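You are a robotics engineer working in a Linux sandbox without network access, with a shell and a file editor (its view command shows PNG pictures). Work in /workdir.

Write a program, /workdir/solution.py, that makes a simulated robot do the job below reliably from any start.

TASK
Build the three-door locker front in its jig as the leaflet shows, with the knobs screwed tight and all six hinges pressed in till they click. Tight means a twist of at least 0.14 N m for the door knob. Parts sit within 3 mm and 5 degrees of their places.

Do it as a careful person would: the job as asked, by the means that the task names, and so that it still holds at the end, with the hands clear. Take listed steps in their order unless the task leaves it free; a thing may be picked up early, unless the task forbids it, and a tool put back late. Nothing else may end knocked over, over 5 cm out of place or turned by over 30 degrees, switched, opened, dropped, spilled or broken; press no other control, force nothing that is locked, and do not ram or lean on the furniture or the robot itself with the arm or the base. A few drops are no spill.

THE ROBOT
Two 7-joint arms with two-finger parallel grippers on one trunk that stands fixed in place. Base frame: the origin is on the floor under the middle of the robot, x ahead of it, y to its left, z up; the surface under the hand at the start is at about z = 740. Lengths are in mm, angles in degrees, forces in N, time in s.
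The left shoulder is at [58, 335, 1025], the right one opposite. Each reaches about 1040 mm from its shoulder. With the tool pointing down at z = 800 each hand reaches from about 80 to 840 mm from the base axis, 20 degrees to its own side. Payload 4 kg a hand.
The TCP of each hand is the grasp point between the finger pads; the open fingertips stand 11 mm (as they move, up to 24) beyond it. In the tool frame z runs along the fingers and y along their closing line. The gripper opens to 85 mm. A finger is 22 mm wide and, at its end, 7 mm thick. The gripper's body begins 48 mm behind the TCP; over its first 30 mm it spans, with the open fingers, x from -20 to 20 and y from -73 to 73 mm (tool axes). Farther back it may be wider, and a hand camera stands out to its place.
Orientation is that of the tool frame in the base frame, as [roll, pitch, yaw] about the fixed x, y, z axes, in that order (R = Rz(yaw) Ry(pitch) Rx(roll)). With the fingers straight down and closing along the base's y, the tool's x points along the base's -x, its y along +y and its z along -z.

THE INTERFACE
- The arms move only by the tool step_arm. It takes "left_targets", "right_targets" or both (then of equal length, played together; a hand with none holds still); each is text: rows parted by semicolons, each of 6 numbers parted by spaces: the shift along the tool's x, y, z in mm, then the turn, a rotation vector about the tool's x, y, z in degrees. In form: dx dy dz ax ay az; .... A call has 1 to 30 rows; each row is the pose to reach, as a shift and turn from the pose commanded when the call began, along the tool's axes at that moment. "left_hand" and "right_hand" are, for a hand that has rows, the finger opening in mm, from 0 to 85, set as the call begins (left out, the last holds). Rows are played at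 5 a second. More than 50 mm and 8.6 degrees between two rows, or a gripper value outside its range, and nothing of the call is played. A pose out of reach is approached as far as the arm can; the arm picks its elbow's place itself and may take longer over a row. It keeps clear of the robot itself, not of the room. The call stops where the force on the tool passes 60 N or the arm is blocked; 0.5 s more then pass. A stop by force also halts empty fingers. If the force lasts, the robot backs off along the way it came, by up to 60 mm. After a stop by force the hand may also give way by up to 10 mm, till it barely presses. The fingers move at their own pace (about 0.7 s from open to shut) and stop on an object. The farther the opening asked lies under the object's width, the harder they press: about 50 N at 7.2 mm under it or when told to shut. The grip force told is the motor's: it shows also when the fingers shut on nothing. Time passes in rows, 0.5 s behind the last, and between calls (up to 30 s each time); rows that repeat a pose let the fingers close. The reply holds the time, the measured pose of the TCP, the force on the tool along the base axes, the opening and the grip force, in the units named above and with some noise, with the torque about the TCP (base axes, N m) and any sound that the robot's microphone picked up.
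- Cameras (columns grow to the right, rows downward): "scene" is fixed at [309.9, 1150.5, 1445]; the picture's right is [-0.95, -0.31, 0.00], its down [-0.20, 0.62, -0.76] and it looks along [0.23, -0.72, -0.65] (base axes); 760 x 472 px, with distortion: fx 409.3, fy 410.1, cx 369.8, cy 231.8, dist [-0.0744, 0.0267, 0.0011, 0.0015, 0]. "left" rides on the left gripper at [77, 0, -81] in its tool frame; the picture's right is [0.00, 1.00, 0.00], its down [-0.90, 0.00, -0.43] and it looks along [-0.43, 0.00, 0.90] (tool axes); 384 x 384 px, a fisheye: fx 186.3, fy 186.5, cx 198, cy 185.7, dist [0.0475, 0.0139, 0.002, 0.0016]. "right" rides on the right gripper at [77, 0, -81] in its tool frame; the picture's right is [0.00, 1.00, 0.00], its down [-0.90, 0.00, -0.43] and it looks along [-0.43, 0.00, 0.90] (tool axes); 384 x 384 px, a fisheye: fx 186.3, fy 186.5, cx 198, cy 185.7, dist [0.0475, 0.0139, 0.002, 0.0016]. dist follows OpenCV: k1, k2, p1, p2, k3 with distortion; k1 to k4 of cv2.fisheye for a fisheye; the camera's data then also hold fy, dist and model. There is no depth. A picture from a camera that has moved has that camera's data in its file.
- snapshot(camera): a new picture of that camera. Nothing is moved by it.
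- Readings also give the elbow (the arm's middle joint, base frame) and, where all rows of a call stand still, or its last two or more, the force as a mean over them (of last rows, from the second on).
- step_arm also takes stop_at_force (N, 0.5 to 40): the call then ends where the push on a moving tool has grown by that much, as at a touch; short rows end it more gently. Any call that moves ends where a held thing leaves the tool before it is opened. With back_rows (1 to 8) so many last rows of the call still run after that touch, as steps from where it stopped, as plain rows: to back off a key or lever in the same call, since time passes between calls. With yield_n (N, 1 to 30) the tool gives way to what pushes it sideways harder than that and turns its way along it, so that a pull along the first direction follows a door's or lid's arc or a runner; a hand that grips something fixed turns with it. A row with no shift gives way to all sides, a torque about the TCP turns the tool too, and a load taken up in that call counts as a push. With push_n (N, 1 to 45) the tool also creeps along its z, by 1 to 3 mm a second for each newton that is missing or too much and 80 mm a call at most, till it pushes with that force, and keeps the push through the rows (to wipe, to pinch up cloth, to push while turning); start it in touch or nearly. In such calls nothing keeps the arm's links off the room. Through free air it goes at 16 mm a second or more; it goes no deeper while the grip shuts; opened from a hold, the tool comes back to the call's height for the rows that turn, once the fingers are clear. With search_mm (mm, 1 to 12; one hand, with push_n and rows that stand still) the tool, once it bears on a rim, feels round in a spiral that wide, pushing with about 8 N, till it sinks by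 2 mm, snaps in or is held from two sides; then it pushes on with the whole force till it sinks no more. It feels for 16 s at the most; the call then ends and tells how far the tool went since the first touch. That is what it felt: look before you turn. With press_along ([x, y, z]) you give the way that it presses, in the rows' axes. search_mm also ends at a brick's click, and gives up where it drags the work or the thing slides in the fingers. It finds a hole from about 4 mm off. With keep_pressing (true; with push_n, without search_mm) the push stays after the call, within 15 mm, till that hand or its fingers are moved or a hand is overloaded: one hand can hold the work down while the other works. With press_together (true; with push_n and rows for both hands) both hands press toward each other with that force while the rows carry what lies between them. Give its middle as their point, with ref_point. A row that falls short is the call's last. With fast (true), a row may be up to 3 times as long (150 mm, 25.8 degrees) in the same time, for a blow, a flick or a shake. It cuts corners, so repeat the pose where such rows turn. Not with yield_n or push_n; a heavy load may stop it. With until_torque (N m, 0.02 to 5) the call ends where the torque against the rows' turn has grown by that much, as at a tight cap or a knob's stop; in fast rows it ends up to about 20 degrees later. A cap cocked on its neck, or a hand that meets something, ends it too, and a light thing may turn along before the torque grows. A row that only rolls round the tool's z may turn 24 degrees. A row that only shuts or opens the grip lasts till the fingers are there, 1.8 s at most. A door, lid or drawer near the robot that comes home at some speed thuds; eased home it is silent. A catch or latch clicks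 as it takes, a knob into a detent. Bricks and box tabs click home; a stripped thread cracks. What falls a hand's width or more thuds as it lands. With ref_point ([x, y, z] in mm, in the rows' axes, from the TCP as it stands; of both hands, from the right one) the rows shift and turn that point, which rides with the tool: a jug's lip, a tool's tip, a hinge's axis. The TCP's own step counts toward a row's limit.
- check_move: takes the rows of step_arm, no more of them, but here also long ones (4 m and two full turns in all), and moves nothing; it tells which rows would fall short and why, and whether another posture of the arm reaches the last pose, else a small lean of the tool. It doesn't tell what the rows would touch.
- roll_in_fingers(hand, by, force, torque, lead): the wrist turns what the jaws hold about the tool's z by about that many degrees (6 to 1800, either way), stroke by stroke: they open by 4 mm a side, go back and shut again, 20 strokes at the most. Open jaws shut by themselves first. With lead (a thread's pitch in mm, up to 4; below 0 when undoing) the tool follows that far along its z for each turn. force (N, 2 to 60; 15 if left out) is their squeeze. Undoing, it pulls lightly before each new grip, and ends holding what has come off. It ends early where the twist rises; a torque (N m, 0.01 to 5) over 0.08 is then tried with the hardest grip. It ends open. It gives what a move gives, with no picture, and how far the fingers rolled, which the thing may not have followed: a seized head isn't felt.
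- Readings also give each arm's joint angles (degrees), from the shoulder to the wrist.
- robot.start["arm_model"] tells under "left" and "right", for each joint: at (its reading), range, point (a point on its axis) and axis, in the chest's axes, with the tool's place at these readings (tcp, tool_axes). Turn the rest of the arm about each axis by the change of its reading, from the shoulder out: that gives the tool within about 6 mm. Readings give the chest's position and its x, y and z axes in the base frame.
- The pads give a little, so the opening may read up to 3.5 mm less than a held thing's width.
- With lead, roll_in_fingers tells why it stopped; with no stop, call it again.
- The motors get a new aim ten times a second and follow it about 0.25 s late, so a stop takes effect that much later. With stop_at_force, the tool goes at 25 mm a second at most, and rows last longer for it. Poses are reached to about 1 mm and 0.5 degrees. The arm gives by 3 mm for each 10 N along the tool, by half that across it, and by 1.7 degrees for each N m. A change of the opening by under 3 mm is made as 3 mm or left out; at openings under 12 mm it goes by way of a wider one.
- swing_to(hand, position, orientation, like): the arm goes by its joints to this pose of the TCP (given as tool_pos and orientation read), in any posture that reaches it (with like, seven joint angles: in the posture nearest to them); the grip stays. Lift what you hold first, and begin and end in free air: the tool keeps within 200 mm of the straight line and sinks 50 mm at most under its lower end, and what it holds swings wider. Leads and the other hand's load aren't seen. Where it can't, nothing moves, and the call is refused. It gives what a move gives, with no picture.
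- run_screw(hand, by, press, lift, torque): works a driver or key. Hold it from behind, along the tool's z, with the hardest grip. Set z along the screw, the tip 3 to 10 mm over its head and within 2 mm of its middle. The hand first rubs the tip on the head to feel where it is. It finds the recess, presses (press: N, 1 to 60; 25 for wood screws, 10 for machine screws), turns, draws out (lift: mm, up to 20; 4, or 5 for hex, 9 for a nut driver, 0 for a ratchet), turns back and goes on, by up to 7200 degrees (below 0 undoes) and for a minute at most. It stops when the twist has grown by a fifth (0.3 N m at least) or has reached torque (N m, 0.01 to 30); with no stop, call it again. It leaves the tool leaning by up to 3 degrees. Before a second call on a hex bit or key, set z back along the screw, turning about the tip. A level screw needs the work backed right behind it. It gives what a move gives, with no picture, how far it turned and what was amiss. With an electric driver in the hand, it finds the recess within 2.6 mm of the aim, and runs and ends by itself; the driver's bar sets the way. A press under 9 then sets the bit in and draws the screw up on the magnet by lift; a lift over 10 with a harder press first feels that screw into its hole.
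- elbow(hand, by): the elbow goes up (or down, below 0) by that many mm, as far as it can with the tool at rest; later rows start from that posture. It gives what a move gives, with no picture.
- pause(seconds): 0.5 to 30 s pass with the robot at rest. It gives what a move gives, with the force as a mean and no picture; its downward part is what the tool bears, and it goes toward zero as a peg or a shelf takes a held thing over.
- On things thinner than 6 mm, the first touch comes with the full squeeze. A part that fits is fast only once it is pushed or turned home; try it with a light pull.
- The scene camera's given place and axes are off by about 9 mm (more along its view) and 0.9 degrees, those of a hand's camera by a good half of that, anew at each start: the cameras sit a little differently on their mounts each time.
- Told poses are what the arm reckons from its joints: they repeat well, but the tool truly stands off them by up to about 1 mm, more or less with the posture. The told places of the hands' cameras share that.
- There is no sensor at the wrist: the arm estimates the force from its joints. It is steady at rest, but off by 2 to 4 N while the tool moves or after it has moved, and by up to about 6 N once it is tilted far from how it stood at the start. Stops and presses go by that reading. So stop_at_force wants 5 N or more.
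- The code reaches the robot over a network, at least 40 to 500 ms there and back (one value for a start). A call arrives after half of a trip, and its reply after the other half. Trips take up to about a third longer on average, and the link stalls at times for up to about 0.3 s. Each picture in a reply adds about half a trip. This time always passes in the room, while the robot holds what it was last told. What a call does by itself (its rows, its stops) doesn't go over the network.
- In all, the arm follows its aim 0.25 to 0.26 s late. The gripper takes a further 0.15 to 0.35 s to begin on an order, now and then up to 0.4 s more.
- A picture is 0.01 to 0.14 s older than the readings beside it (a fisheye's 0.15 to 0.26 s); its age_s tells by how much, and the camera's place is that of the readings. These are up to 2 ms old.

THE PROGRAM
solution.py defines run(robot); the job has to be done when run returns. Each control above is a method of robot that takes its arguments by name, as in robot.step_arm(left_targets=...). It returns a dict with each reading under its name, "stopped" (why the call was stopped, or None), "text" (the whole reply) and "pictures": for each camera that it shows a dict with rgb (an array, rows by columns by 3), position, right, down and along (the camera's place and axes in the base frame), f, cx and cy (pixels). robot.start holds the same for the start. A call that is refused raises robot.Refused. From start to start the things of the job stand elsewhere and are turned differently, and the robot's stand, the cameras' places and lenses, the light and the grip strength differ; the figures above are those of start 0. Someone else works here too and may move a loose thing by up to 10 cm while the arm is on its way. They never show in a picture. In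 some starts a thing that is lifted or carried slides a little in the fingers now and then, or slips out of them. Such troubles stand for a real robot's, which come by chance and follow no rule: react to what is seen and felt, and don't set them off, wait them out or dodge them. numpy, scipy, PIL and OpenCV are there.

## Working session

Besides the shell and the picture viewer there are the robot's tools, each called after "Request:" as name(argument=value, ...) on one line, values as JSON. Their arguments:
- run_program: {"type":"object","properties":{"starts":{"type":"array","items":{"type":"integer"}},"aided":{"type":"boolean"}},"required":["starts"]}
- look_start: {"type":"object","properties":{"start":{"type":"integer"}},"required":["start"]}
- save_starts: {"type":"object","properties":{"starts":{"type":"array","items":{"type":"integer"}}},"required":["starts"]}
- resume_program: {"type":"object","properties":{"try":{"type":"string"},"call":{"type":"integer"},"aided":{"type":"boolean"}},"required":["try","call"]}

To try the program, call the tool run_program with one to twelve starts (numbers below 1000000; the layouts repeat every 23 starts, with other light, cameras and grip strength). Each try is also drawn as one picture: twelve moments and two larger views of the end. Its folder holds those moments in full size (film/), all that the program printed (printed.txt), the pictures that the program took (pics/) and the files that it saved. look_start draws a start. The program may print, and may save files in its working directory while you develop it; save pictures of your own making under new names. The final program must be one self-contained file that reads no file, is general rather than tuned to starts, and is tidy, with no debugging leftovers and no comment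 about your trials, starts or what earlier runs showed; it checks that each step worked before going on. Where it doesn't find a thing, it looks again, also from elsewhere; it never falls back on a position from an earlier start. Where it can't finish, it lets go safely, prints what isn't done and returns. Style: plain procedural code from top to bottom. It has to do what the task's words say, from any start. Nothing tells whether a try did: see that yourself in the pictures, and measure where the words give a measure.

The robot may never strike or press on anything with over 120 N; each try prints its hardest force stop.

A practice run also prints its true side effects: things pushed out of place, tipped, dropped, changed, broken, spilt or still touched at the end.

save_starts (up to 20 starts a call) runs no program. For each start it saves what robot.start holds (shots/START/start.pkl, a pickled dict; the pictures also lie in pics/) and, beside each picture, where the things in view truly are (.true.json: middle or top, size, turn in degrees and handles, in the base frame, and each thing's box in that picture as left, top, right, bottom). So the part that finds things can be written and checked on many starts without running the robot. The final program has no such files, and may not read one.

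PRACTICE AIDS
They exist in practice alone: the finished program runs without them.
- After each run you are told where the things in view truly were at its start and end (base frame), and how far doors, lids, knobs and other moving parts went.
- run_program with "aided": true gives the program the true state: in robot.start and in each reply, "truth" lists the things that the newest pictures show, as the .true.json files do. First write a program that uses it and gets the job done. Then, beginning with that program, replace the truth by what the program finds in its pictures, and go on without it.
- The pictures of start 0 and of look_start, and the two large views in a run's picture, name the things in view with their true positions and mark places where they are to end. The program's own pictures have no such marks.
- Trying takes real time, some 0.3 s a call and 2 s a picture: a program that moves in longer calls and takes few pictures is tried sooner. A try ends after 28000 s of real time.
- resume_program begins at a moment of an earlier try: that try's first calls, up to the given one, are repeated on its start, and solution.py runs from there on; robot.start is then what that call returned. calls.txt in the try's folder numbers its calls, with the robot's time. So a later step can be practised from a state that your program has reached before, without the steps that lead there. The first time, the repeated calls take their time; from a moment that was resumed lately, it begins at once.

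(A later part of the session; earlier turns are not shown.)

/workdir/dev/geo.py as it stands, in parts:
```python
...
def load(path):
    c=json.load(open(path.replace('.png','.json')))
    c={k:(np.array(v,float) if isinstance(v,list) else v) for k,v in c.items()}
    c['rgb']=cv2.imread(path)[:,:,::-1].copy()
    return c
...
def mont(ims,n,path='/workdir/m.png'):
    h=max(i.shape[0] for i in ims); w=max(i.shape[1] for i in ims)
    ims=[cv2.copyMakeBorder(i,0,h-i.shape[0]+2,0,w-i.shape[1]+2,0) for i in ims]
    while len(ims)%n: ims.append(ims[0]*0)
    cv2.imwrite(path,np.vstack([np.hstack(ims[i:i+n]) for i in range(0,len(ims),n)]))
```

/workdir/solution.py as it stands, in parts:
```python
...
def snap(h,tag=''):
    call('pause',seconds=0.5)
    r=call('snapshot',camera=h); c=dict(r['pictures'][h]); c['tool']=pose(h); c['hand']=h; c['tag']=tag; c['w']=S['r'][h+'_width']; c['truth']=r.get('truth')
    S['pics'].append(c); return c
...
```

View /workdir/m.png

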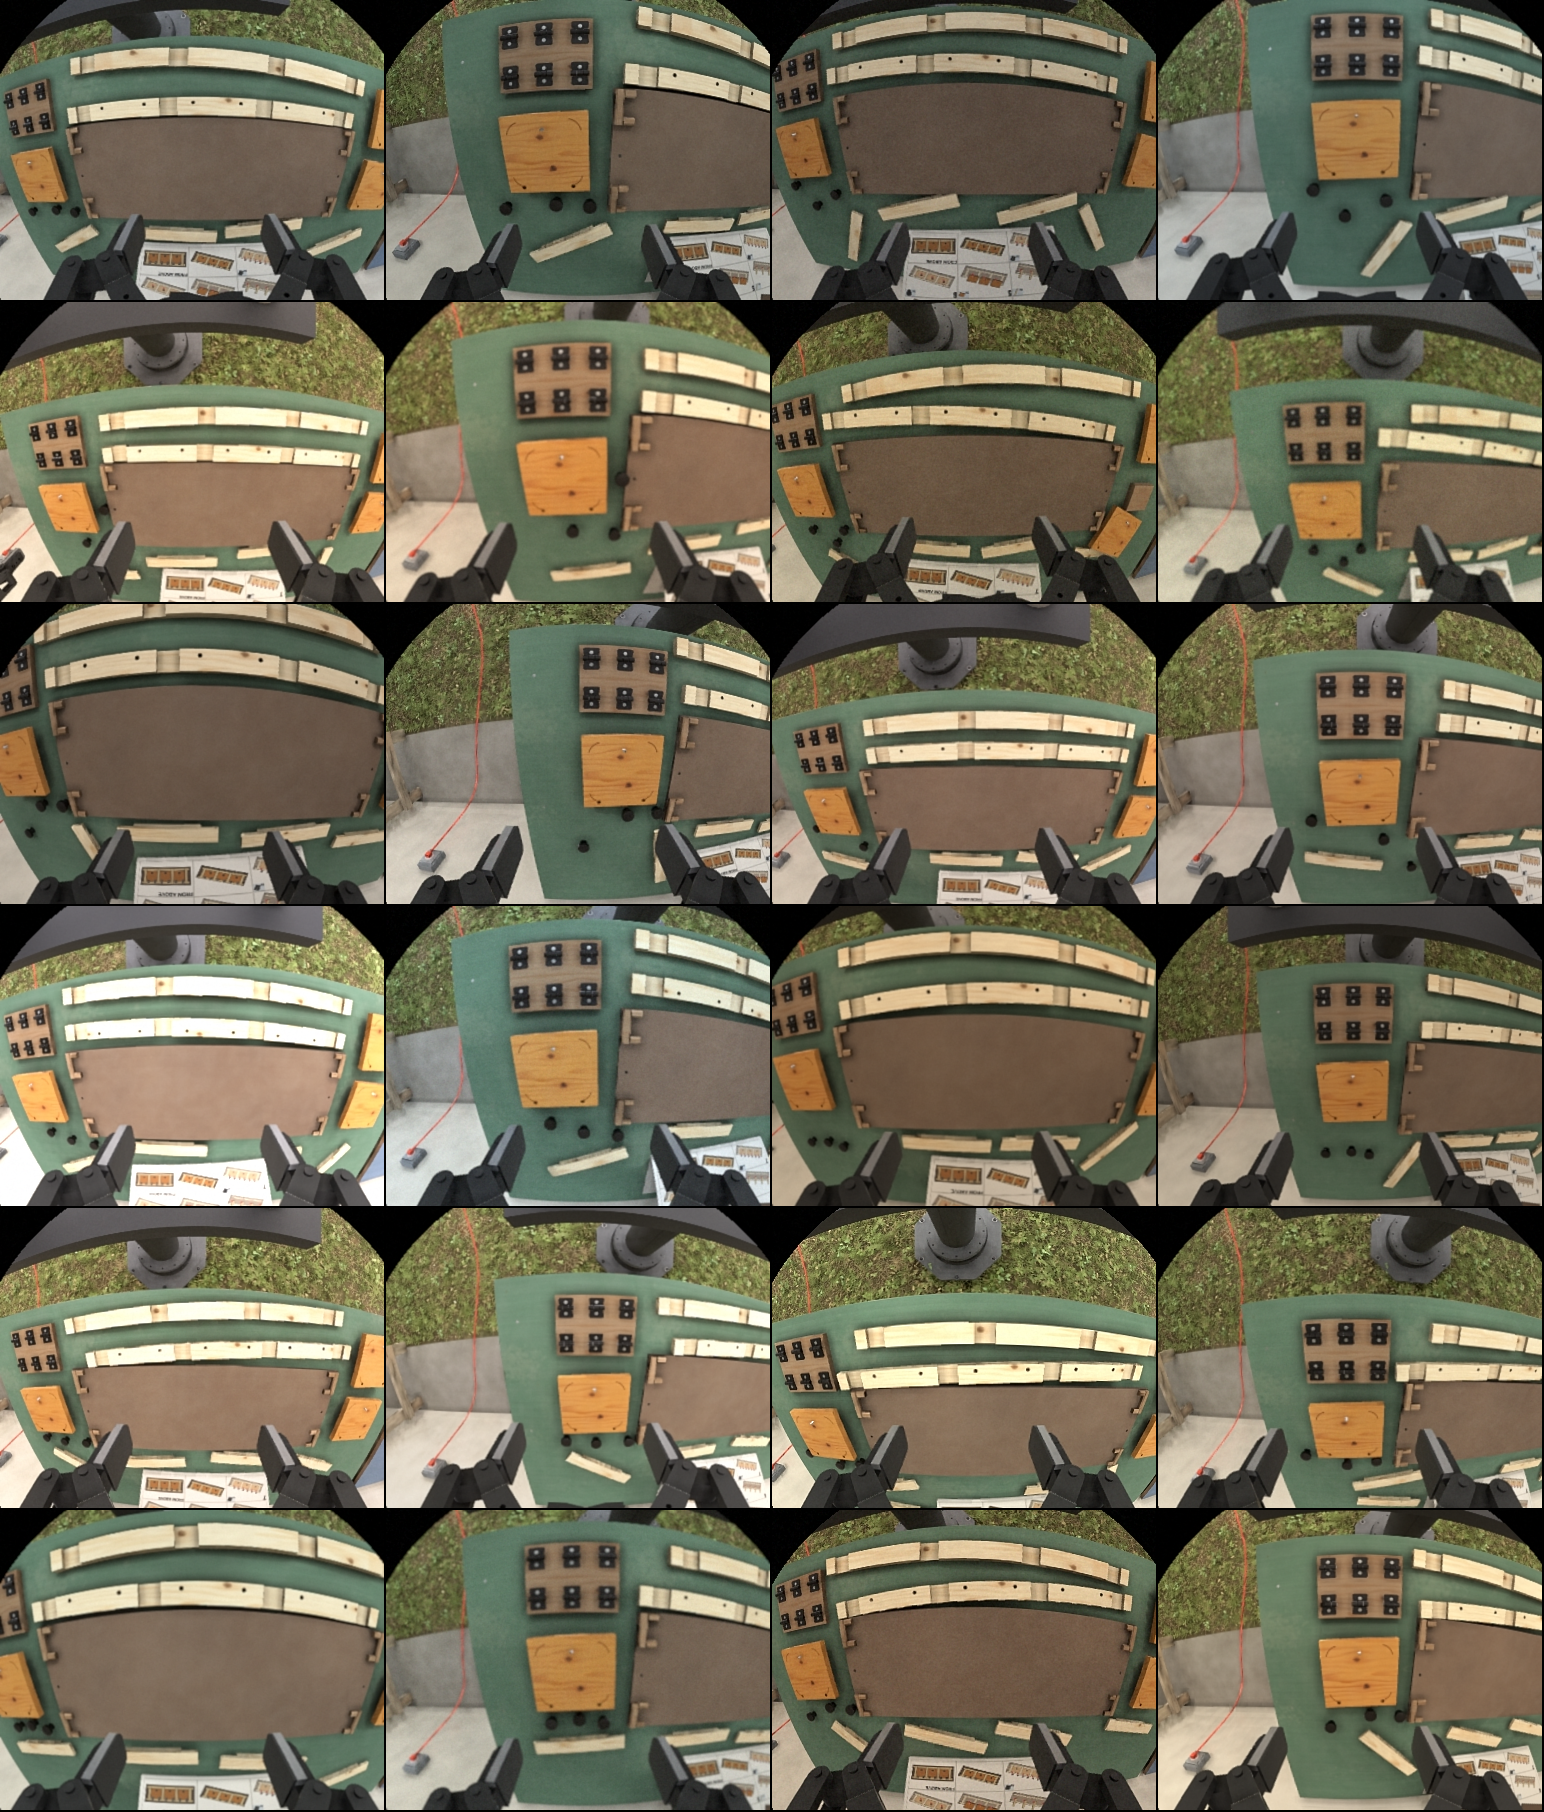

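```bash
mkdir -p /workdir/src; cd /workdir/src; cat > 10_core.py <<'E'
"""Builds the three-door locker front: rails, stiles, doors, knobs, hinges.

Lengths are in mm and angles in degrees. A pose is a 4 x 4 matrix in the base frame. A part's
frame lies in the middle of its top face, with z up and y along its length.
"""
import cv2
import numpy as np
from scipy.ndimage import gaussian_filter1d, map_coordinates
from scipy.optimize import least_squares
from scipy.spatial.transform import Rotation

HANDS = ("left", "right")
SIDE = {"left": 1, "right": -1}
SHOULDER = {"left": np.array([58.0, 335, 1025]), "right": np.array([58.0, -335, 1025])}
WRIST_TO_TCP = 310
REACH = (262, 716)                      # of the wrist from the shoulder
TABLE = 740.0
UP = np.array([0.0, 0, 1])

state = {}


class Trouble(Exception):
    """A step did not work out; the caller may try it again."""


# ------------------------------------------------------------------------------------ geometry

def turn(vector):
    return Rotation.from_rotvec(np.asarray(vector, float), degrees=True).as_matrix()


def frame(position=(0, 0, 0), axes=None):
    pose = np.eye(4)
    pose[:3, 3] = position
    if axes is not None:
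        pose[:3, :3] = axes
    return pose


def level(x, y, z, yaw=0.0):
    return frame((x, y, z), turn((0, 0, yaw)))


def inv(pose):
    return np.linalg.inv(pose)


def carried(pose, points):
    return np.asarray(points, float) @ pose[:3, :3].T + pose[:3, 3]


def shifted(pose, dx=0.0, dy=0.0, dz=0.0):
    return frame((dx, dy, dz)) @ pose


def nudged(pose, six):
    """The pose shifted and turned along its own axes."""
    return pose @ frame(six[:3], turn(six[3:6]))


def between(start, end):
    """The shift and turn that lead from one pose to another, along the first one's axes."""
    step = inv(start) @ end
    return np.r_[step[:3, 3], Rotation.from_matrix(step[:3, :3]).as_rotvec(degrees=True)]


def yaw_of(pose):
    return np.degrees(np.arctan2(pose[1, 0] - pose[0, 1], pose[0, 0] + pose[1, 1]))


def tilt_of(pose):
    return np.degrees(np.arccos(np.clip(pose[2, 2], -1, 1)))


def flattened(pose, z):
    return level(pose[0, 3], pose[1, 3], z, yaw_of(pose))


def gap(first, second):
    return float(np.hypot(*(first[:2, 3] - second[:2, 3])))


def heading(angle):
    return np.array([np.cos(np.radians(angle)), np.sin(np.radians(angle))])


def wrap(angle, period=360):
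    return (angle + period / 2) % period - period / 2


# -------------------------------------------------------------------------------------- motion

FINGERS_DOWN = np.diag([-1.0, 1, -1])


def tool_pose(position, yaw, lean=(0, 0)):
    """At yaw 0 the camera is on the robot's side; lean is the way the fingers point."""
    return frame(position, turn((lean[1], -lean[0], 0)) @ turn((0, 0, yaw)) @ FINGERS_DOWN)


def wrist_from_shoulder(hand, pose):
    return pose[:3, 3] - WRIST_TO_TCP * pose[:3, 2] - SHOULDER[hand]


def split(hand, pose, twist_near=180):
    """Yaw, lean and wrist twist of a tool pose. The twist runs from 0 to 360 between the stops."""
    along = pose[:3, 2]
    lean = along[:2] * np.degrees(np.arccos(np.clip(-along[2], -1, 1))) / max(np.hypot(*along[:2]), 1e-9)
    yaw = yaw_of(turn((-lean[1], lean[0], 0)) @ pose[:3, :3] @ FINGERS_DOWN)
    arm = wrist_from_shoulder(hand, pose)
    bearing = np.degrees(np.arctan2(arm[1], arm[0]))
    twist = twist_near + wrap(SIDE[hand] * (yaw - bearing) - twist_near)
    return bearing + SIDE[hand] * twist, lean, twist


def reaches(hand, pose, spare=0):
    arm = wrist_from_shoulder(hand, pose)
    return (REACH[0] + spare <= np.linalg.norm(arm) <= REACH[1] - spare and arm[0] > 60
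            and abs(split(hand, pose)[2] - 180) <= 155 - spare)


def tip_length(opening):
    """How far the fingertips stand beyond the TCP."""
    return float(np.interp(opening, (0, 15, 30, 45, 60, 72, 85), (24.3, 24.3, 23.5, 21.9, 19, 15.7, 11)))


def order(control, **arguments):
    reply = getattr(state["robot"], control)(**arguments)
    if "left_tool_pos" in reply:
        state["reading"] = reply
    return reply


def read(hand, name):
    return np.array(state["reading"][f"{hand}_{name}"], float)


def tool(hand):
    axes = Rotation.from_euler("xyz", read(hand, "orientation"), degrees=True).as_matrix()
    return frame(read(hand, "tool_pos"), axes)


def play(hand, poses, opening=None, **options):
    """Runs through the poses, which count from where the tool is now. Returns the reply."""
    start = tool(hand)
    options[f"{hand}_targets"] = ";".join(" ".join(f"{v:.3f}" for v in between(start, p)) for p in poses)
    if opening is not None:
        options[f"{hand}_hand"] = float(np.clip(opening, 0, 85))
    return order("step_arm", **options)


def path(hand, start, goal, pace, twist):
    """Poses on a straight way that untwists the wrist and keeps it off the shoulder."""
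    yaw0, lean0, _ = split(hand, start, twist)
    yaw1, lean1, _ = split(hand, goal)
    span = goal[:3, 3] - start[:3, 3]
    swing = abs(yaw1 - yaw0) + np.linalg.norm(lean1 - lean0)
    count = int(max(1, np.ceil(np.linalg.norm(span) / pace), np.ceil(swing / min(8, pace / 4))))
    poses = []
    for share in np.arange(1, count + 1) / count:
        pose = tool_pose(start[:3, 3] + share * span, yaw0 + share * (yaw1 - yaw0), lean0 + share * (lean1 - lean0))
        arm = wrist_from_shoulder(hand, pose)
        short = REACH[0] - np.linalg.norm(arm)
        if short > 0 and share < 1:
            pose[:2, 3] += arm[:2] / np.hypot(*arm[:2]) * short
        poses.append(pose)
    return poses


def move(hand, *goals, opening=None, pace=42, hold=0):
    """Goes through free air by way of the goals; raises Trouble if the tool does not get there."""
    poses, start, twist = [], tool(hand), 180 - read(hand, "joint angles")[6]
    for goal in goals:
        poses += path(hand, start, goal, pace, twist)
        start, twist = goal, split(hand, goal)[2]
    poses += [goals[-1]] * hold
    while poses:
        count = len(poses) if len(poses) <= 30 else 24
        turned = [np.linalg.norm(between(tool(hand), p)[3:]) > 165 for p in poses[:count]]
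        count = turned.index(True) if any(turned) else count
        reply = play(hand, poses[:count], opening)
        miss = between(tool(hand), poses[count - 1])
        if reply["stopped"] or np.linalg.norm(miss[:3]) > 8 or np.linalg.norm(miss[3:]) > 4:
            raise Trouble(f"the {hand} hand was stopped on its way ({reply['stopped']})")
        poses, opening = poses[count:], None


def set_fingers(hand, opening):
    play(hand, [tool(hand)], opening)
    return float(read(hand, "width"))


def feel(hand, goal, force=7, pace=3.0):
    """Goes slowly straight to the goal. Returns whether a touch ended the move."""
    start = tool(hand)
    step = between(start, goal)
    count = int(np.clip(np.ceil(np.linalg.norm(step[:3]) / pace), 1, 30))
    rows = [nudged(start, step * k / count) for k in range(1, count + 1)]
    return bool(play(hand, rows, stop_at_force=force)["stopped"])

E
cat > 20_camera.py <<'E'

# ------------------------------------------------------------------------------------- cameras

CAMERA_MOUNT = frame((77, 0, -81), np.array([[0, -0.9026, -0.4305], [1, 0, 0], [0, -0.4305, 0.9026]]))


def box_points(x, y, z, step):
    sides = [np.linspace(a, b, int(np.ceil(abs(b - a) / step)) + 1) for a, b in (x, y, z)]
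    return np.stack(np.meshgrid(*sides), -1).reshape(-1, 3)


def gripper_boxes(opening):
    """Finger pads, finger links and palm, as ranges along the tool's axes."""
    tip, half = tip_length(opening), opening / 2
    boxes = [((-38, 38), (-42, 42), (-140, -52))]
    for s in (1, -1):
        boxes.append(((-11, 11), (s * half, s * (half + 8)), (tip - 36, tip)))
        boxes.append(((-15, 15), (s * max(half - 6, 0), s * (half + 31)), (tip - 58, tip - 36)))
        boxes.append(((-20, 20), (0, s * (52 + half / 2)), (-78, tip - 58)))
    return boxes


def camera_of(view, offset=None):
    """The camera's pose, from the tool's pose and the calibrated offset of its mount."""
    return nudged(view["tool"] @ CAMERA_MOUNT, state["mount"][view["hand"]] if offset is None else offset)


def pixels(view, points, camera=None):
    q = carried(inv(camera_of(view) if camera is None else camera), points)
    radius = np.maximum(np.hypot(q[..., 0], q[..., 1]), 1e-9)
    angle = np.arctan2(radius, q[..., 2])
    scale = angle * np.polyval(np.r_[view["dist"][3::-1], 1], angle * angle) / radius
    return np.stack([view["cx"] + view["f"] * q[..., 0] * scale, view["cy"] + view["fy"] * q[..., 1] * scale], -1)


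def cover(view, mask, points, value=0):
    outline = cv2.convexHull(pixels(view, points).astype(np.float32))
    cv2.fillConvexPoly(mask, outline.round().astype(np.int32), value)


def clear_pixels(view):
    """Mask of the pixels that show the scene rather than the lens rim or the gripper."""
    mask = np.zeros(view["rgb"].shape[:2], np.uint8)
    cv2.circle(mask, (int(view["cx"]), int(view["cy"])), int(view["f"] * 1.12), 1, -1)
    for box in gripper_boxes(view["opening"]):
        cover(view, mask, carried(view["tool"], box_points(*box, 12)))
    margin = 5 if state["mount"][view["hand"]].any() else 31
    return cv2.erode(mask, np.ones((margin, margin), np.uint8), borderValue=0)


def picture(hand):
    """A picture from the hand's camera. The hand must have stood still for two rows."""
    view = dict(order("snapshot", camera=hand)["pictures"][hand])
    view.update(hand=hand, tool=tool(hand), opening=float(read(hand, "width")))
    return view


def colour_maps(view):
    """Per pixel, from 0 to 1: how well it passes for table, jig, door, pine or a black part."""
    if "maps" not in view:
        logs = np.log(cv2.GaussianBlur(view["rgb"].astype(np.float32), (0, 0), 0.7) + 2)
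        red, yellow, light = logs[..., 0] - logs[..., 1], logs[..., 1] - logs[..., 2], logs[..., 1]
        clear = clear_pixels(view) > 0
        plain = clear & (yellow > 0.06) & (yellow < 0.36) & (light > 3.7)
        green, brown = plain & (red < -0.07), plain & (red > 0.13) & (light < 5.05)
        ground = np.r_[light[green], light[brown] + 0.22]
        light = light - (np.median(ground) if len(ground) > 1500 else 4.7)

        def ramp(value, low, high):
            return np.clip((value - low) / (high - low), 0, 1)

        orange = ramp(yellow, 0.38, 0.5) * ramp(red, 0.12, 0.22) * ramp(light, -0.7, -0.4)
        dim = ramp(light, -0.9, -0.7) * ramp(light, 0.5, 0.35)
        view["maps"] = {
            "green": ramp(red, 0, -0.06) * dim,
            "brown": ramp(red, 0.05, 0.11) * dim * (1 - orange),
            "orange": orange,
            "pale": ramp(light, 0.2, 0.4) * ramp(red, -0.09, -0.04) * ramp(yellow, 0.5, 0.4),
            "black": ramp(light, -0.55, -0.85),
        }
    return view["maps"]


def grid_points(area, z, cell):
    xs, ys = np.arange(area[0], area[1], cell), np.arange(area[2], area[3], cell)
    return np.stack(np.broadcast_arrays(xs[:, None], ys[None, :], z), -1)


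def sample(image, where):
    where = where.astype(np.float32)
    return cv2.remap(image.astype(np.float32), where[..., 0], where[..., 1], cv2.INTER_LINEAR)


def top_view(views, colour, points):
    """A colour map laid onto a level grid, each place taken from the steepest views of it."""
    total, weights = 0, 1e-12
    for view in views:
        where = pixels(view, points)
        ray = camera_of(view)[:3, 3] - points
        weight = (sample(clear_pixels(view), where) > 0.99) * (ray[..., 2] / np.linalg.norm(ray, axis=-1)) ** 16
        total, weights = total + weight * sample(colour_maps(view)[colour], where), weights + weight
    return (total / weights).astype(np.float32), weights > 1e-7


def rectangle_kernel(size, yaw, cell, rim):
    """Weights that average a turned rectangle and take off the average of a rim around it."""
    half = int(np.hypot(size[0] / 2 + rim[1], size[1] / 2 + rim[1]) / cell) + 1
    x, y = np.meshgrid(*[np.arange(-half, half + 1) * cell] * 2, indexing="ij")
    c, s = heading(yaw)
    out_x, out_y = abs(c * x + s * y) - size[0] / 2, abs(c * y - s * x) - size[1] / 2
    inside = np.maximum(out_x, out_y) < -1
    sides = (out_x > rim[0]) & (out_x < rim[1]) & (out_y < 0)
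    ends = (out_y > rim[0]) & (out_y < rim[1]) & (out_x < 0)
    return (inside / inside.sum() - 0.6 * sides / sides.sum() - 0.4 * ends / ends.sum()).astype(np.float32)


def find_rectangles(image, points, size, yaws, count, least, rim=(3, 13)):
    """Poses of the best separate rectangles of this size in a top view."""
    cell = points[1, 0, 0] - points[0, 0, 0]
    best, best_yaw = np.full(image.shape, -1.0), np.zeros(image.shape)
    for yaw in yaws:
        score = cv2.filter2D(image, -1, rectangle_kernel(size, yaw, cell, rim), borderType=cv2.BORDER_CONSTANT)
        best_yaw[score > best] = yaw
        best = np.maximum(best, score)
    found = []
    while len(found) < count and best.max() > least:
        at = np.unravel_index(np.argmax(best), best.shape)
        pose = level(*points[at], best_yaw[at])
        found.append(pose)
        local = carried(inv(pose), points)
        best[(abs(local[..., 0]) < size[0] * 0.9) & (abs(local[..., 1]) < size[1] * 0.8)] = -1
    return found


# -------------------------------------------------------------------------------- edge fitting
# An outline is an array of rows: a point on an edge, the edge's outward normal, and +1 if the
# inside is the brighter side or -1 if it is the darker one.

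def straight_edge(start, end, z, sign=1, step=3.0):
    """The outside lies to the right of the way from start to end."""
    start, end = np.array(start, float), np.array(end, float)
    length = np.linalg.norm(end - start)
    along = (end - start) / length
    places = np.linspace(2, length - 2, max(int(length / step), 3))
    return np.array([[*(start + s * along), z, along[1], -along[0], 0, sign] for s in places])


def box_edges(x, y, z=0.0, sign=1, step=3.0):
    corners = [(x[0], y[0]), (x[1], y[0]), (x[1], y[1]), (x[0], y[1])]
    return np.vstack([straight_edge(corners[k], corners[(k + 1) % 4], z, sign, step) for k in range(4)])


def round_edge(x, y, z, radius, sign, count=20):
    normals = heading(np.arange(count) * 360 / count).T
    return np.array([[x + radius * a, y + radius * b, z, a, b, 0, sign] for a, b in normals])


def edge_strength(view, outline, pose, mix, span, camera, mask):
    """Slope of the picture across each edge point, for offsets of up to span mm.

    Returns the offsets, the slopes, the points' pixels and their pixel step for 1 mm outward.
    """
    points, normals = carried(pose, outline[:, :3]), outline[:, 3:6] @ pose[:3, :3].T
    at = pixels(view, points, camera)
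    tangent = pixels(view, points + np.cross(pose[:3, 2], normals) * 0.5, camera) - at
    tangent /= np.linalg.norm(tangent, axis=1, keepdims=True)
    step = (pixels(view, points + normals * 0.5, camera) - at) * 2
    step -= tangent * (step * tangent).sum(1, keepdims=True)
    offsets = np.arange(-span - 1.6, span + 1.61, 0.2)
    where = at[:, None] + step[:, None] * offsets[None, :, None]
    image = (view["rgb"].astype(np.float32) / 255) ** 1.6 @ np.array(mix, np.float32)
    profiles = map_coordinates(image, [where[..., 1], where[..., 0]], order=3, mode="nearest")
    slopes = -gaussian_filter1d(profiles, 2.0, order=1, axis=1) * outline[:, 6:7] / 0.2
    slopes /= np.maximum(np.linalg.norm(step, axis=1, keepdims=True), 0.3)
    slopes[sample(mask, where)[:, 8:-8].min(1) < 0.99] = np.nan
    return offsets[7:-7], slopes[:, 7:-7], at, step


def edge_points(view, outline, pose, mix, span, camera, mask, faint):
    """The outline's points that are in sight, and for those that are found, where they are."""
    offsets, slopes, at, step = edge_strength(view, outline, pose, mix, span, camera, mask)
    in_sight = ~np.isnan(slopes[:, 0])
    slopes = np.nan_to_num(slopes)
    peak = 1 + np.argmax(slopes[:, 1:-1] * np.exp(-0.5 * (offsets[1:-1] / span) ** 2), 1)
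    rows = np.arange(len(outline))
    for _ in range(3):
        peak = np.clip(peak + (slopes[rows, peak + 1] > slopes[rows, peak]) - (slopes[rows, peak - 1] > slopes[rows, peak]).astype(int), 1, len(offsets) - 2)
    a, b, c = slopes[rows, peak - 1], slopes[rows, peak], slopes[rows, peak + 1]
    found = in_sight & (b > faint) & (b >= a) & (b >= c)
    offset = offsets[peak] + 0.1 * (a - c) / np.minimum(a - 2 * b + c, -1e-9)
    length = np.linalg.norm(step, axis=1, keepdims=True)
    return in_sight.sum(), outline[found], (at + step * offset[:, None])[found], (step / length)[found]


def fit(views, shape, pose, spread, spans=(4, 2, 1.2), mount=False, masks=None):
    """Fits a shape's outline to the views.

    spread holds how far the pose may be off along and about its axes (0 where it is certain).
    With mount, the camera's offset on the hand is fitted as well. Returns the pose, the share
    of the outline in sight that agrees with it, and the camera's offset.
    """
    offset = state["mount"][views[0]["hand"]]
    spread = np.r_[spread, 0.4, (10, 10, 10, 1.5, 1.5, 1.5) if mount else np.zeros(6)]
    free = spread > 0
    values = np.zeros(13)
    masks = [clear_pixels(view) for view in views] if masks is None else masks

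    def unpack(trial):
        full = np.zeros(13)
        full[free] = trial
        return nudged(pose, full), full[6], [camera_of(v, offset + full[7:] if mount else None) for v in views]

    def errors(trial):
        placed, swell, cameras = unpack(trial)
        return np.concatenate([((pixels(v, carried(placed, o[:, :3]), c) - at) * n).sum(1) + swell * o[:, 6]
                               for v, c, (_, o, at, n) in zip(views, cameras, seen)])

    def residuals(trial):
        error = errors(trial) / 0.5
        return np.r_[np.sign(error) * np.sqrt(np.log1p(error ** 2)) * 0.5, trial / spread[free]]

    for span in spans:
        placed, _, cameras = unpack(values[free])
        seen = [edge_points(v, shape["outline"](carried(inv(placed), c[:3, 3])), placed, shape["mix"], span, c, m,
                            shape["faint"]) for v, c, m in zip(views, cameras, masks)]
        if sum(len(s[1]) for s in seen) < 10:
            return pose, 0.0, offset
        values[free] = least_squares(residuals, values[free], x_scale=spread[free], max_nfev=25).x
    agreeing = (abs(errors(values[free])) < 0.8).sum() / sum(s[0] for s in seen)
    return nudged(pose, values), float(agreeing), offset + values[7:]

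E
cat > 30_shapes.py <<'E'

# --------------------------------------------------------------------------------------- parts

BOARD = TABLE + 12                      # top of the jig's board
FRAME_TOP = BOARD + 18
DOOR_ON_BLOCK = TABLE + 40
JIG_SIZE, RAIL_SIZE, STILE_SIZE, DOOR_SIZE = (250, 706), (36, 674), (36, 222), (147, 157)
RAIL_X = 93                             # the rails' middles, to both sides of the jig's middle
NOTCHES = (-294, -98, 98, 294)
BAYS = (-196, 0, 196)
HINGE_Y = (-48, 48)                     # from a door's middle
RAIL_HOLE_X, DOOR_HOLE_X, STUD_X = -7, 62.7, -45.5


def far_sides(outline, eye):
    """The part of a top face's outline where the side face is hidden from the eye."""
    return outline[((outline[:, :3] - eye) * outline[:, 3:6]).sum(1) > -3]


def door_outline(eye):
    return far_sides(box_edges((-73.5, 73.5), (-78.5, 78.5)), eye)


DOOR = {"outline": door_outline, "mix": (1, 0, -0.6), "faint": 0.012}
E
cat > ../dev/devtail.py <<'E'


import pickle, time, traceback
_picture = picture
def picture(hand):
    view = _picture(hand); state.setdefault('log_views', []).append(view); view['n'] = len(state['log_views']) - 1
    view['stack'] = [f.name for f in traceback.extract_stack()[-4:-1]]; view['t'] = state['reading']['t']
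    return view
def dump():
    pickle.dump({'views': [{k: v for k, v in w.items() if k != 'maps'} for w in state.get('log_views', [])],
                 'state': {k: v for k, v in state.items() if k not in ('robot', 'log_views')}}, open('log.pkl', 'wb'))
def rep(h, tag=''):
    r = state['reading']; print(tag, 't', r['t'], r[h+'_tool_pos'], r[h+'_orientation'], 'F', r[h+'_wrist_force'], 'M', r[h+'_moment'], 'w', r[h+'_width'], r[h+'_grasp_force'], [l[:150] for l in r['text'].split('\n') if not l.startswith(('left', 'right', 'chest', 't:'))])
np.set_printoptions(suppress=True, precision=2, linewidth=200)
E
cat > ../dev/e3.py <<'E'
SURVEY = {"right": ((445, -230, 0), (700, -200, 15)), "left": ((445, 680, 0), (640, 640, 15), (700, 250, 15), (445, 230, 0))}
def calib(hand, door):
    views=[]
    for yaw, x, y, z, pitch, roll in ((90,-35,35,125,0,0),(90,35,-35,200,-12,0),(135,0,0,110,22,0),(180,30,-40,115,0,0),(180,-30,0,150,12,20),(270,-35,-30,120,0,0),(270,20,35,170,15,-12)):
        yaw*=SIDE[hand]
        pose=tool_pose((0,0,0),yaw,heading(yaw)*pitch+heading(yaw+90)*roll)
        pose[:3,3]=door[:3,3]+(x,y*SIDE[hand],z)-pose[:3,:3]@CAMERA_MOUNT[:3,3]
        if not reaches(hand,pose): print('skip',yaw); continue
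        move(hand,pose,hold=2); views.append(picture(hand))
    return views
def run(robot):
    state.update(robot=robot, reading=robot.start, mount={h: np.zeros(6) for h in HANDS})
    try:
        for hand in ("right","left"):
            views=[]
            for x,y,pitch in SURVEY[hand]:
                move(hand, tool_pose((x,y,1040),180,(pitch,0)),hold=2); views.append(picture(hand))
            pts=grid_points((200,900,-600,1000),DOOR_ON_BLOCK,3.0)
            im,_=top_view(views,'orange',pts)
            doors=find_rectangles(im,pts,DOOR_SIZE,range(-45,45,3),3,0.6)
            door=min(doors,key=lambda d:np.linalg.norm(d[:3,3]-SHOULDER[hand]))
            print(hand,[d[:3,3] for d in doors])
            cv=calib(hand,door)
            pose,q,off=fit(cv,DOOR,door,(20,20,0.5,0,0,5),spans=(16,8,3,1.5),mount=True)
            print(pose[:3,3],yaw_of(pose),q,off); state['mount'][hand]=off
            if hand=='right':
                t0=tool(hand); rng=np.random.default_rng(1)
                for k in range(6):
                    goal=nudged(t0,np.r_[rng.uniform(-10,10,3),0,0,0])
                    amp=[0,0,2,2,1.2,1.2][k]
                    for it in range(3):
                        rows=[nudged(goal,amp*(1-j/6)*(-1)**j*np.array([1,0.7,0.8,0.25,-0.3,0.4])) for j in range(6)] if amp else []
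                        play(hand,rows+[goal]*2); print(amp,it,between(goal,tool(hand)))
                move(hand, tool_pose((350,-450,1000),180))
    finally: dump()
E
cd /workdir; cat src/10_core.py src/20_camera.py src/30_shapes.py dev/devtail.py dev/e3.py > solution.py
cat > dev/t0.py <<'E'
import sys; sys.path.insert(0,'/workdir')
from solution import *
state['mount']={h:np.zeros(6) for h in HANDS}
pics=pickle.load(open('/workdir/runs/007_start0/pics.pkl','rb'))
for c in pics: c['tool']=frame(*c['tool']); c['opening']=c['w']
for h,d in (('right',level(545,-214,780,0)),('left',level(375,742,780,0))):
    vs=[c for c in pics if c['hand']==h and c['tag']=='door']
    t=time.time(); pose,q,off=fit(vs,DOOR,d,(20,20,0.5,0,0,5),spans=(16,8,3,1.5),mount=True); print(pose[:3,3],yaw_of(pose),q,off,time.time()-t); state['mount'][h]=off
    pts=grid_points((200,900,-600,1000),DOOR_ON_BLOCK,3.0)
    im,_=top_view(vs,'orange',pts); print([(d[:3,3],yaw_of(d)) for d in find_rectangles(im,pts,DOOR_SIZE,range(-45,45,3),3,0.6)],time.time()-t)
p2=pickle.load(open('/workdir/runs/008_start0/pics.pkl','rb'))
for c in p2: c['tool']=frame(*c['tool']); c['opening']=c['w']
sys.path.insert(0,'/workdir/dev'); from geo import mont
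mont([(c['rgb'][:,:,::-1]/255.)**0.6*255*(0.6+0.4*clear_pixels(c)[...,None]) for c in (pics[0],pics[30],p2[0],p2[3],p2[5],p2[6])],3)
E
python3 dev/t0.py
```

```text
[ 541.06 -217.82  779.39] 1.774153709684392 1.0 [ 6.52 -4.58  8.59 -0.15  0.33 -0.02] 0.40279674530029297
[(array([ 542., -219.,  780.]), np.float64(3.0000000000000004))] 0.7595739364624023
[379.09 738.15 779.44] 1.4637005105794543 1.0 [-3.79  1.18 -6.91 -0.65 -0.15  0.92] 0.3413257598876953
[(array([380., 738., 780.]), np.float64(3.0000000000000004)), (array([563., 735., 780.]), np.float64(-6.000000000000001))] 0.6349990367889404[ WARN:0@1.918] global loadsave.cpp:1063 imwrite_ Unsupported depth image for selected encoder is fallbacked to CV_8U.
```

View /workdir/m.png

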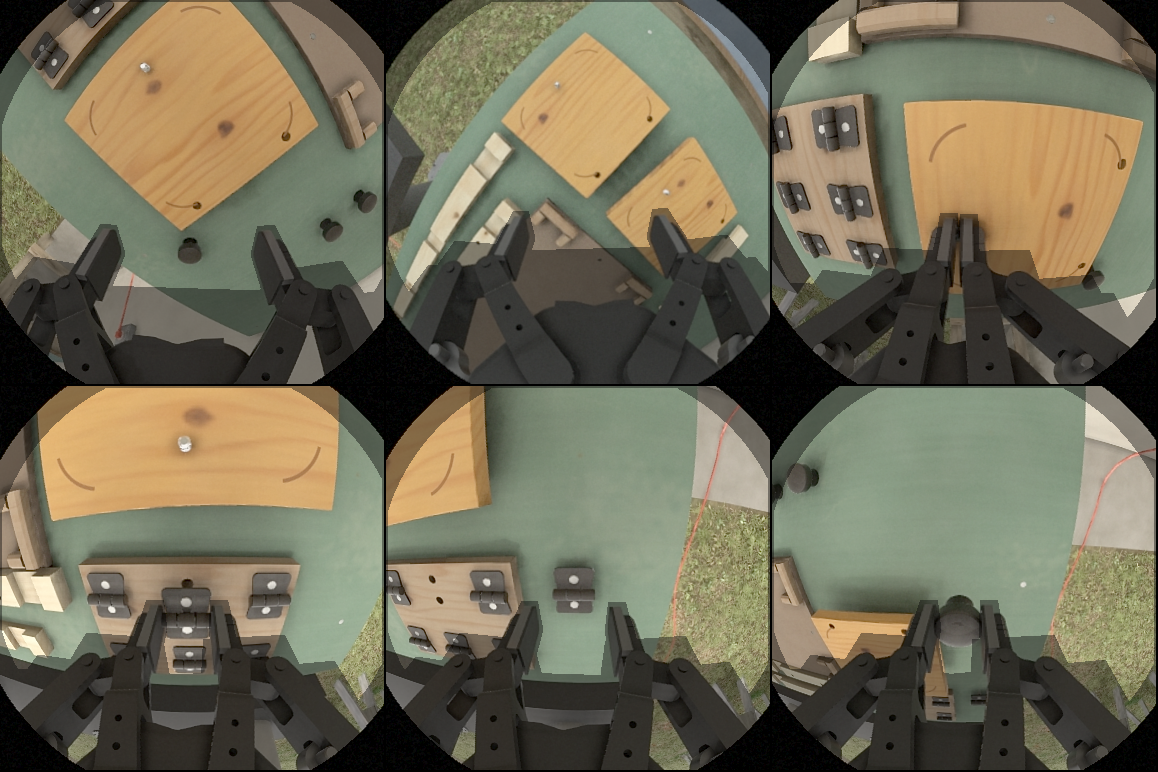

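```bash
cd /workdir; ls; ls src dev runs; wc -l src/* dev/*; cat src/10_core.py
```

```text
dev
m.png
m2.png
pics
runs
shots
solution.py
src
start0
tab.py
dev:
M7.pkl
c1.py
col.py
devtail.py
e1.py
e2.py
e3.py
fit0.py
geo.py
lib0.py
t0.py
v1.py
v7.py

runs:
002_start1
004_start0
005_start0
006_start0
007_start0
008_start0
008_start23

src:
10_core.py
20_camera.py
30_shapes.py
  201 src/10_core.py
  231 src/20_camera.py
   24 src/30_shapes.py
    1 dev/M7.pkl
   25 dev/c1.py
    3 dev/col.py
   14 dev/devtail.py
   39 dev/e1.py
   25 dev/e2.py
   35 dev/e3.py
   38 dev/fit0.py
   64 dev/geo.py
   52 dev/lib0.py
   14 dev/t0.py
    4 dev/v1.py
    4 dev/v7.py
  774 total
"""Builds the three-door locker front: rails, stiles, doors, knobs, hinges.

Lengths are in mm and angles in degrees. A pose is a 4 x 4 matrix in the base frame. A part's
frame lies in the middle of its top face, with z up and y along its length.
"""
import cv2
import numpy as np
from scipy.ndimage import gaussian_filter1d, map_coordinates
from scipy.optimize import least_squares
from scipy.spatial.transform import Rotation

HANDS = ("left", "right")
SIDE = {"left": 1, "right": -1}
SHOULDER = {"left": np.array([58.0, 335, 1025]), "right": np.array([58.0, -335, 1025])}
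WRIST_TO_TCP = 310
REACH = (262, 716)                      # of the wrist from the shoulder
TABLE = 740.0
UP = np.array([0.0, 0, 1])

state = {}


class Trouble(Exception):
    """A step did not work out; the caller may try it again."""


# ------------------------------------------------------------------------------------ geometry

def turn(vector):
    return Rotation.from_rotvec(np.asarray(vector, float), degrees=True).as_matrix()


def frame(position=(0, 0, 0), axes=None):
    pose = np.eye(4)
    pose[:3, 3] = position
    if axes is not None:
        pose[:3, :3] = axes
    return pose


def level(x, y, z, yaw=0.0):
    return frame((x, y, z), turn((0, 0, yaw)))


def inv(pose):
    return np.linalg.inv(pose)


def carried(pose, points):
    return np.asarray(points, float) @ pose[:3, :3].T + pose[:3, 3]


def shifted(pose, dx=0.0, dy=0.0, dz=0.0):
    return frame((dx, dy, dz)) @ pose


def nudged(pose, six):
    """The pose shifted and turned along its own axes."""
    return pose @ frame(six[:3], turn(six[3:6]))


def between(start, end):
    """The shift and turn that lead from one pose to another, along the first one's axes."""
    step = inv(start) @ end
    return np.r_[step[:3, 3], Rotation.from_matrix(step[:3, :3]).as_rotvec(degrees=True)]


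def yaw_of(pose):
    return np.degrees(np.arctan2(pose[1, 0] - pose[0, 1], pose[0, 0] + pose[1, 1]))


def tilt_of(pose):
    return np.degrees(np.arccos(np.clip(pose[2, 2], -1, 1)))


def flattened(pose, z):
    return level(pose[0, 3], pose[1, 3], z, yaw_of(pose))


def gap(first, second):
    return float(np.hypot(*(first[:2, 3] - second[:2, 3])))


def heading(angle):
    return np.array([np.cos(np.radians(angle)), np.sin(np.radians(angle))])


def wrap(angle, period=360):
    return (angle + period / 2) % period - period / 2


# -------------------------------------------------------------------------------------- motion

FINGERS_DOWN = np.diag([-1.0, 1, -1])


def tool_pose(position, yaw, lean=(0, 0)):
    """At yaw 0 the camera is on the robot's side; lean is the way the fingers point."""
    return frame(position, turn((lean[1], -lean[0], 0)) @ turn((0, 0, yaw)) @ FINGERS_DOWN)


def wrist_from_shoulder(hand, pose):
    return pose[:3, 3] - WRIST_TO_TCP * pose[:3, 2] - SHOULDER[hand]


def split(hand, pose, twist_near=180):
    """Yaw, lean and wrist twist of a tool pose. The twist runs from 0 to 360 between the stops."""
    along = pose[:3, 2]
    lean = along[:2] * np.degrees(np.arccos(np.clip(-along[2], -1, 1))) / max(np.hypot(*along[:2]), 1e-9)
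    yaw = yaw_of(turn((-lean[1], lean[0], 0)) @ pose[:3, :3] @ FINGERS_DOWN)
    arm = wrist_from_shoulder(hand, pose)
    bearing = np.degrees(np.arctan2(arm[1], arm[0]))
    twist = twist_near + wrap(SIDE[hand] * (yaw - bearing) - twist_near)
    return bearing + SIDE[hand] * twist, lean, twist


def reaches(hand, pose, spare=0):
    arm = wrist_from_shoulder(hand, pose)
    return (REACH[0] + spare <= np.linalg.norm(arm) <= REACH[1] - spare and arm[0] > 60
            and abs(split(hand, pose)[2] - 180) <= 155 - spare)


def tip_length(opening):
    """How far the fingertips stand beyond the TCP."""
    return float(np.interp(opening, (0, 15, 30, 45, 60, 72, 85), (24.3, 24.3, 23.5, 21.9, 19, 15.7, 11)))


def order(control, **arguments):
    reply = getattr(state["robot"], control)(**arguments)
    if "left_tool_pos" in reply:
        state["reading"] = reply
    return reply


def read(hand, name):
    return np.array(state["reading"][f"{hand}_{name}"], float)


def tool(hand):
    axes = Rotation.from_euler("xyz", read(hand, "orientation"), degrees=True).as_matrix()
    return frame(read(hand, "tool_pos"), axes)


def play(hand, poses, opening=None, **options):
    """Runs through the poses, which count from where the tool is now. Returns the reply."""
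    start = tool(hand)
    options[f"{hand}_targets"] = ";".join(" ".join(f"{v:.3f}" for v in between(start, p)) for p in poses)
    if opening is not None:
        options[f"{hand}_hand"] = float(np.clip(opening, 0, 85))
    return order("step_arm", **options)


def path(hand, start, goal, pace, twist):
    """Poses on a straight way that untwists the wrist and keeps it off the shoulder."""
    yaw0, lean0, _ = split(hand, start, twist)
    yaw1, lean1, _ = split(hand, goal)
    span = goal[:3, 3] - start[:3, 3]
    swing = abs(yaw1 - yaw0) + np.linalg.norm(lean1 - lean0)
    count = int(max(1, np.ceil(np.linalg.norm(span) / pace), np.ceil(swing / min(8, pace / 4))))
    poses = []
    for share in np.arange(1, count + 1) / count:
        pose = tool_pose(start[:3, 3] + share * span, yaw0 + share * (yaw1 - yaw0), lean0 + share * (lean1 - lean0))
        arm = wrist_from_shoulder(hand, pose)
        short = REACH[0] - np.linalg.norm(arm)
        if short > 0 and share < 1:
            pose[:2, 3] += arm[:2] / np.hypot(*arm[:2]) * short
        poses.append(pose)
    return poses


def move(hand, *goals, opening=None, pace=42, hold=0):
    """Goes through free air by way of the goals; raises Trouble if the tool does not get there."""
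    poses, start, twist = [], tool(hand), 180 - read(hand, "joint angles")[6]
    for goal in goals:
        poses += path(hand, start, goal, pace, twist)
        start, twist = goal, split(hand, goal)[2]
    poses += [goals[-1]] * hold
    while poses:
        count = len(poses) if len(poses) <= 30 else 24
        turned = [np.linalg.norm(between(tool(hand), p)[3:]) > 165 for p in poses[:count]]
        count = turned.index(True) if any(turned) else count
        reply = play(hand, poses[:count], opening)
        miss = between(tool(hand), poses[count - 1])
        if reply["stopped"] or np.linalg.norm(miss[:3]) > 8 or np.linalg.norm(miss[3:]) > 4:
            raise Trouble(f"the {hand} hand was stopped on its way ({reply['stopped']})")
        poses, opening = poses[count:], None


def set_fingers(hand, opening):
    play(hand, [tool(hand)], opening)
    return float(read(hand, "width"))


def feel(hand, goal, force=7, pace=3.0):
    """Goes slowly straight to the goal. Returns whether a touch ended the move."""
    start = tool(hand)
    step = between(start, goal)
    count = int(np.clip(np.ceil(np.linalg.norm(step[:3]) / pace), 1, 30))
    rows = [nudged(start, step * k / count) for k in range(1, count + 1)]
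    return bool(play(hand, rows, stop_at_force=force)["stopped"])
```

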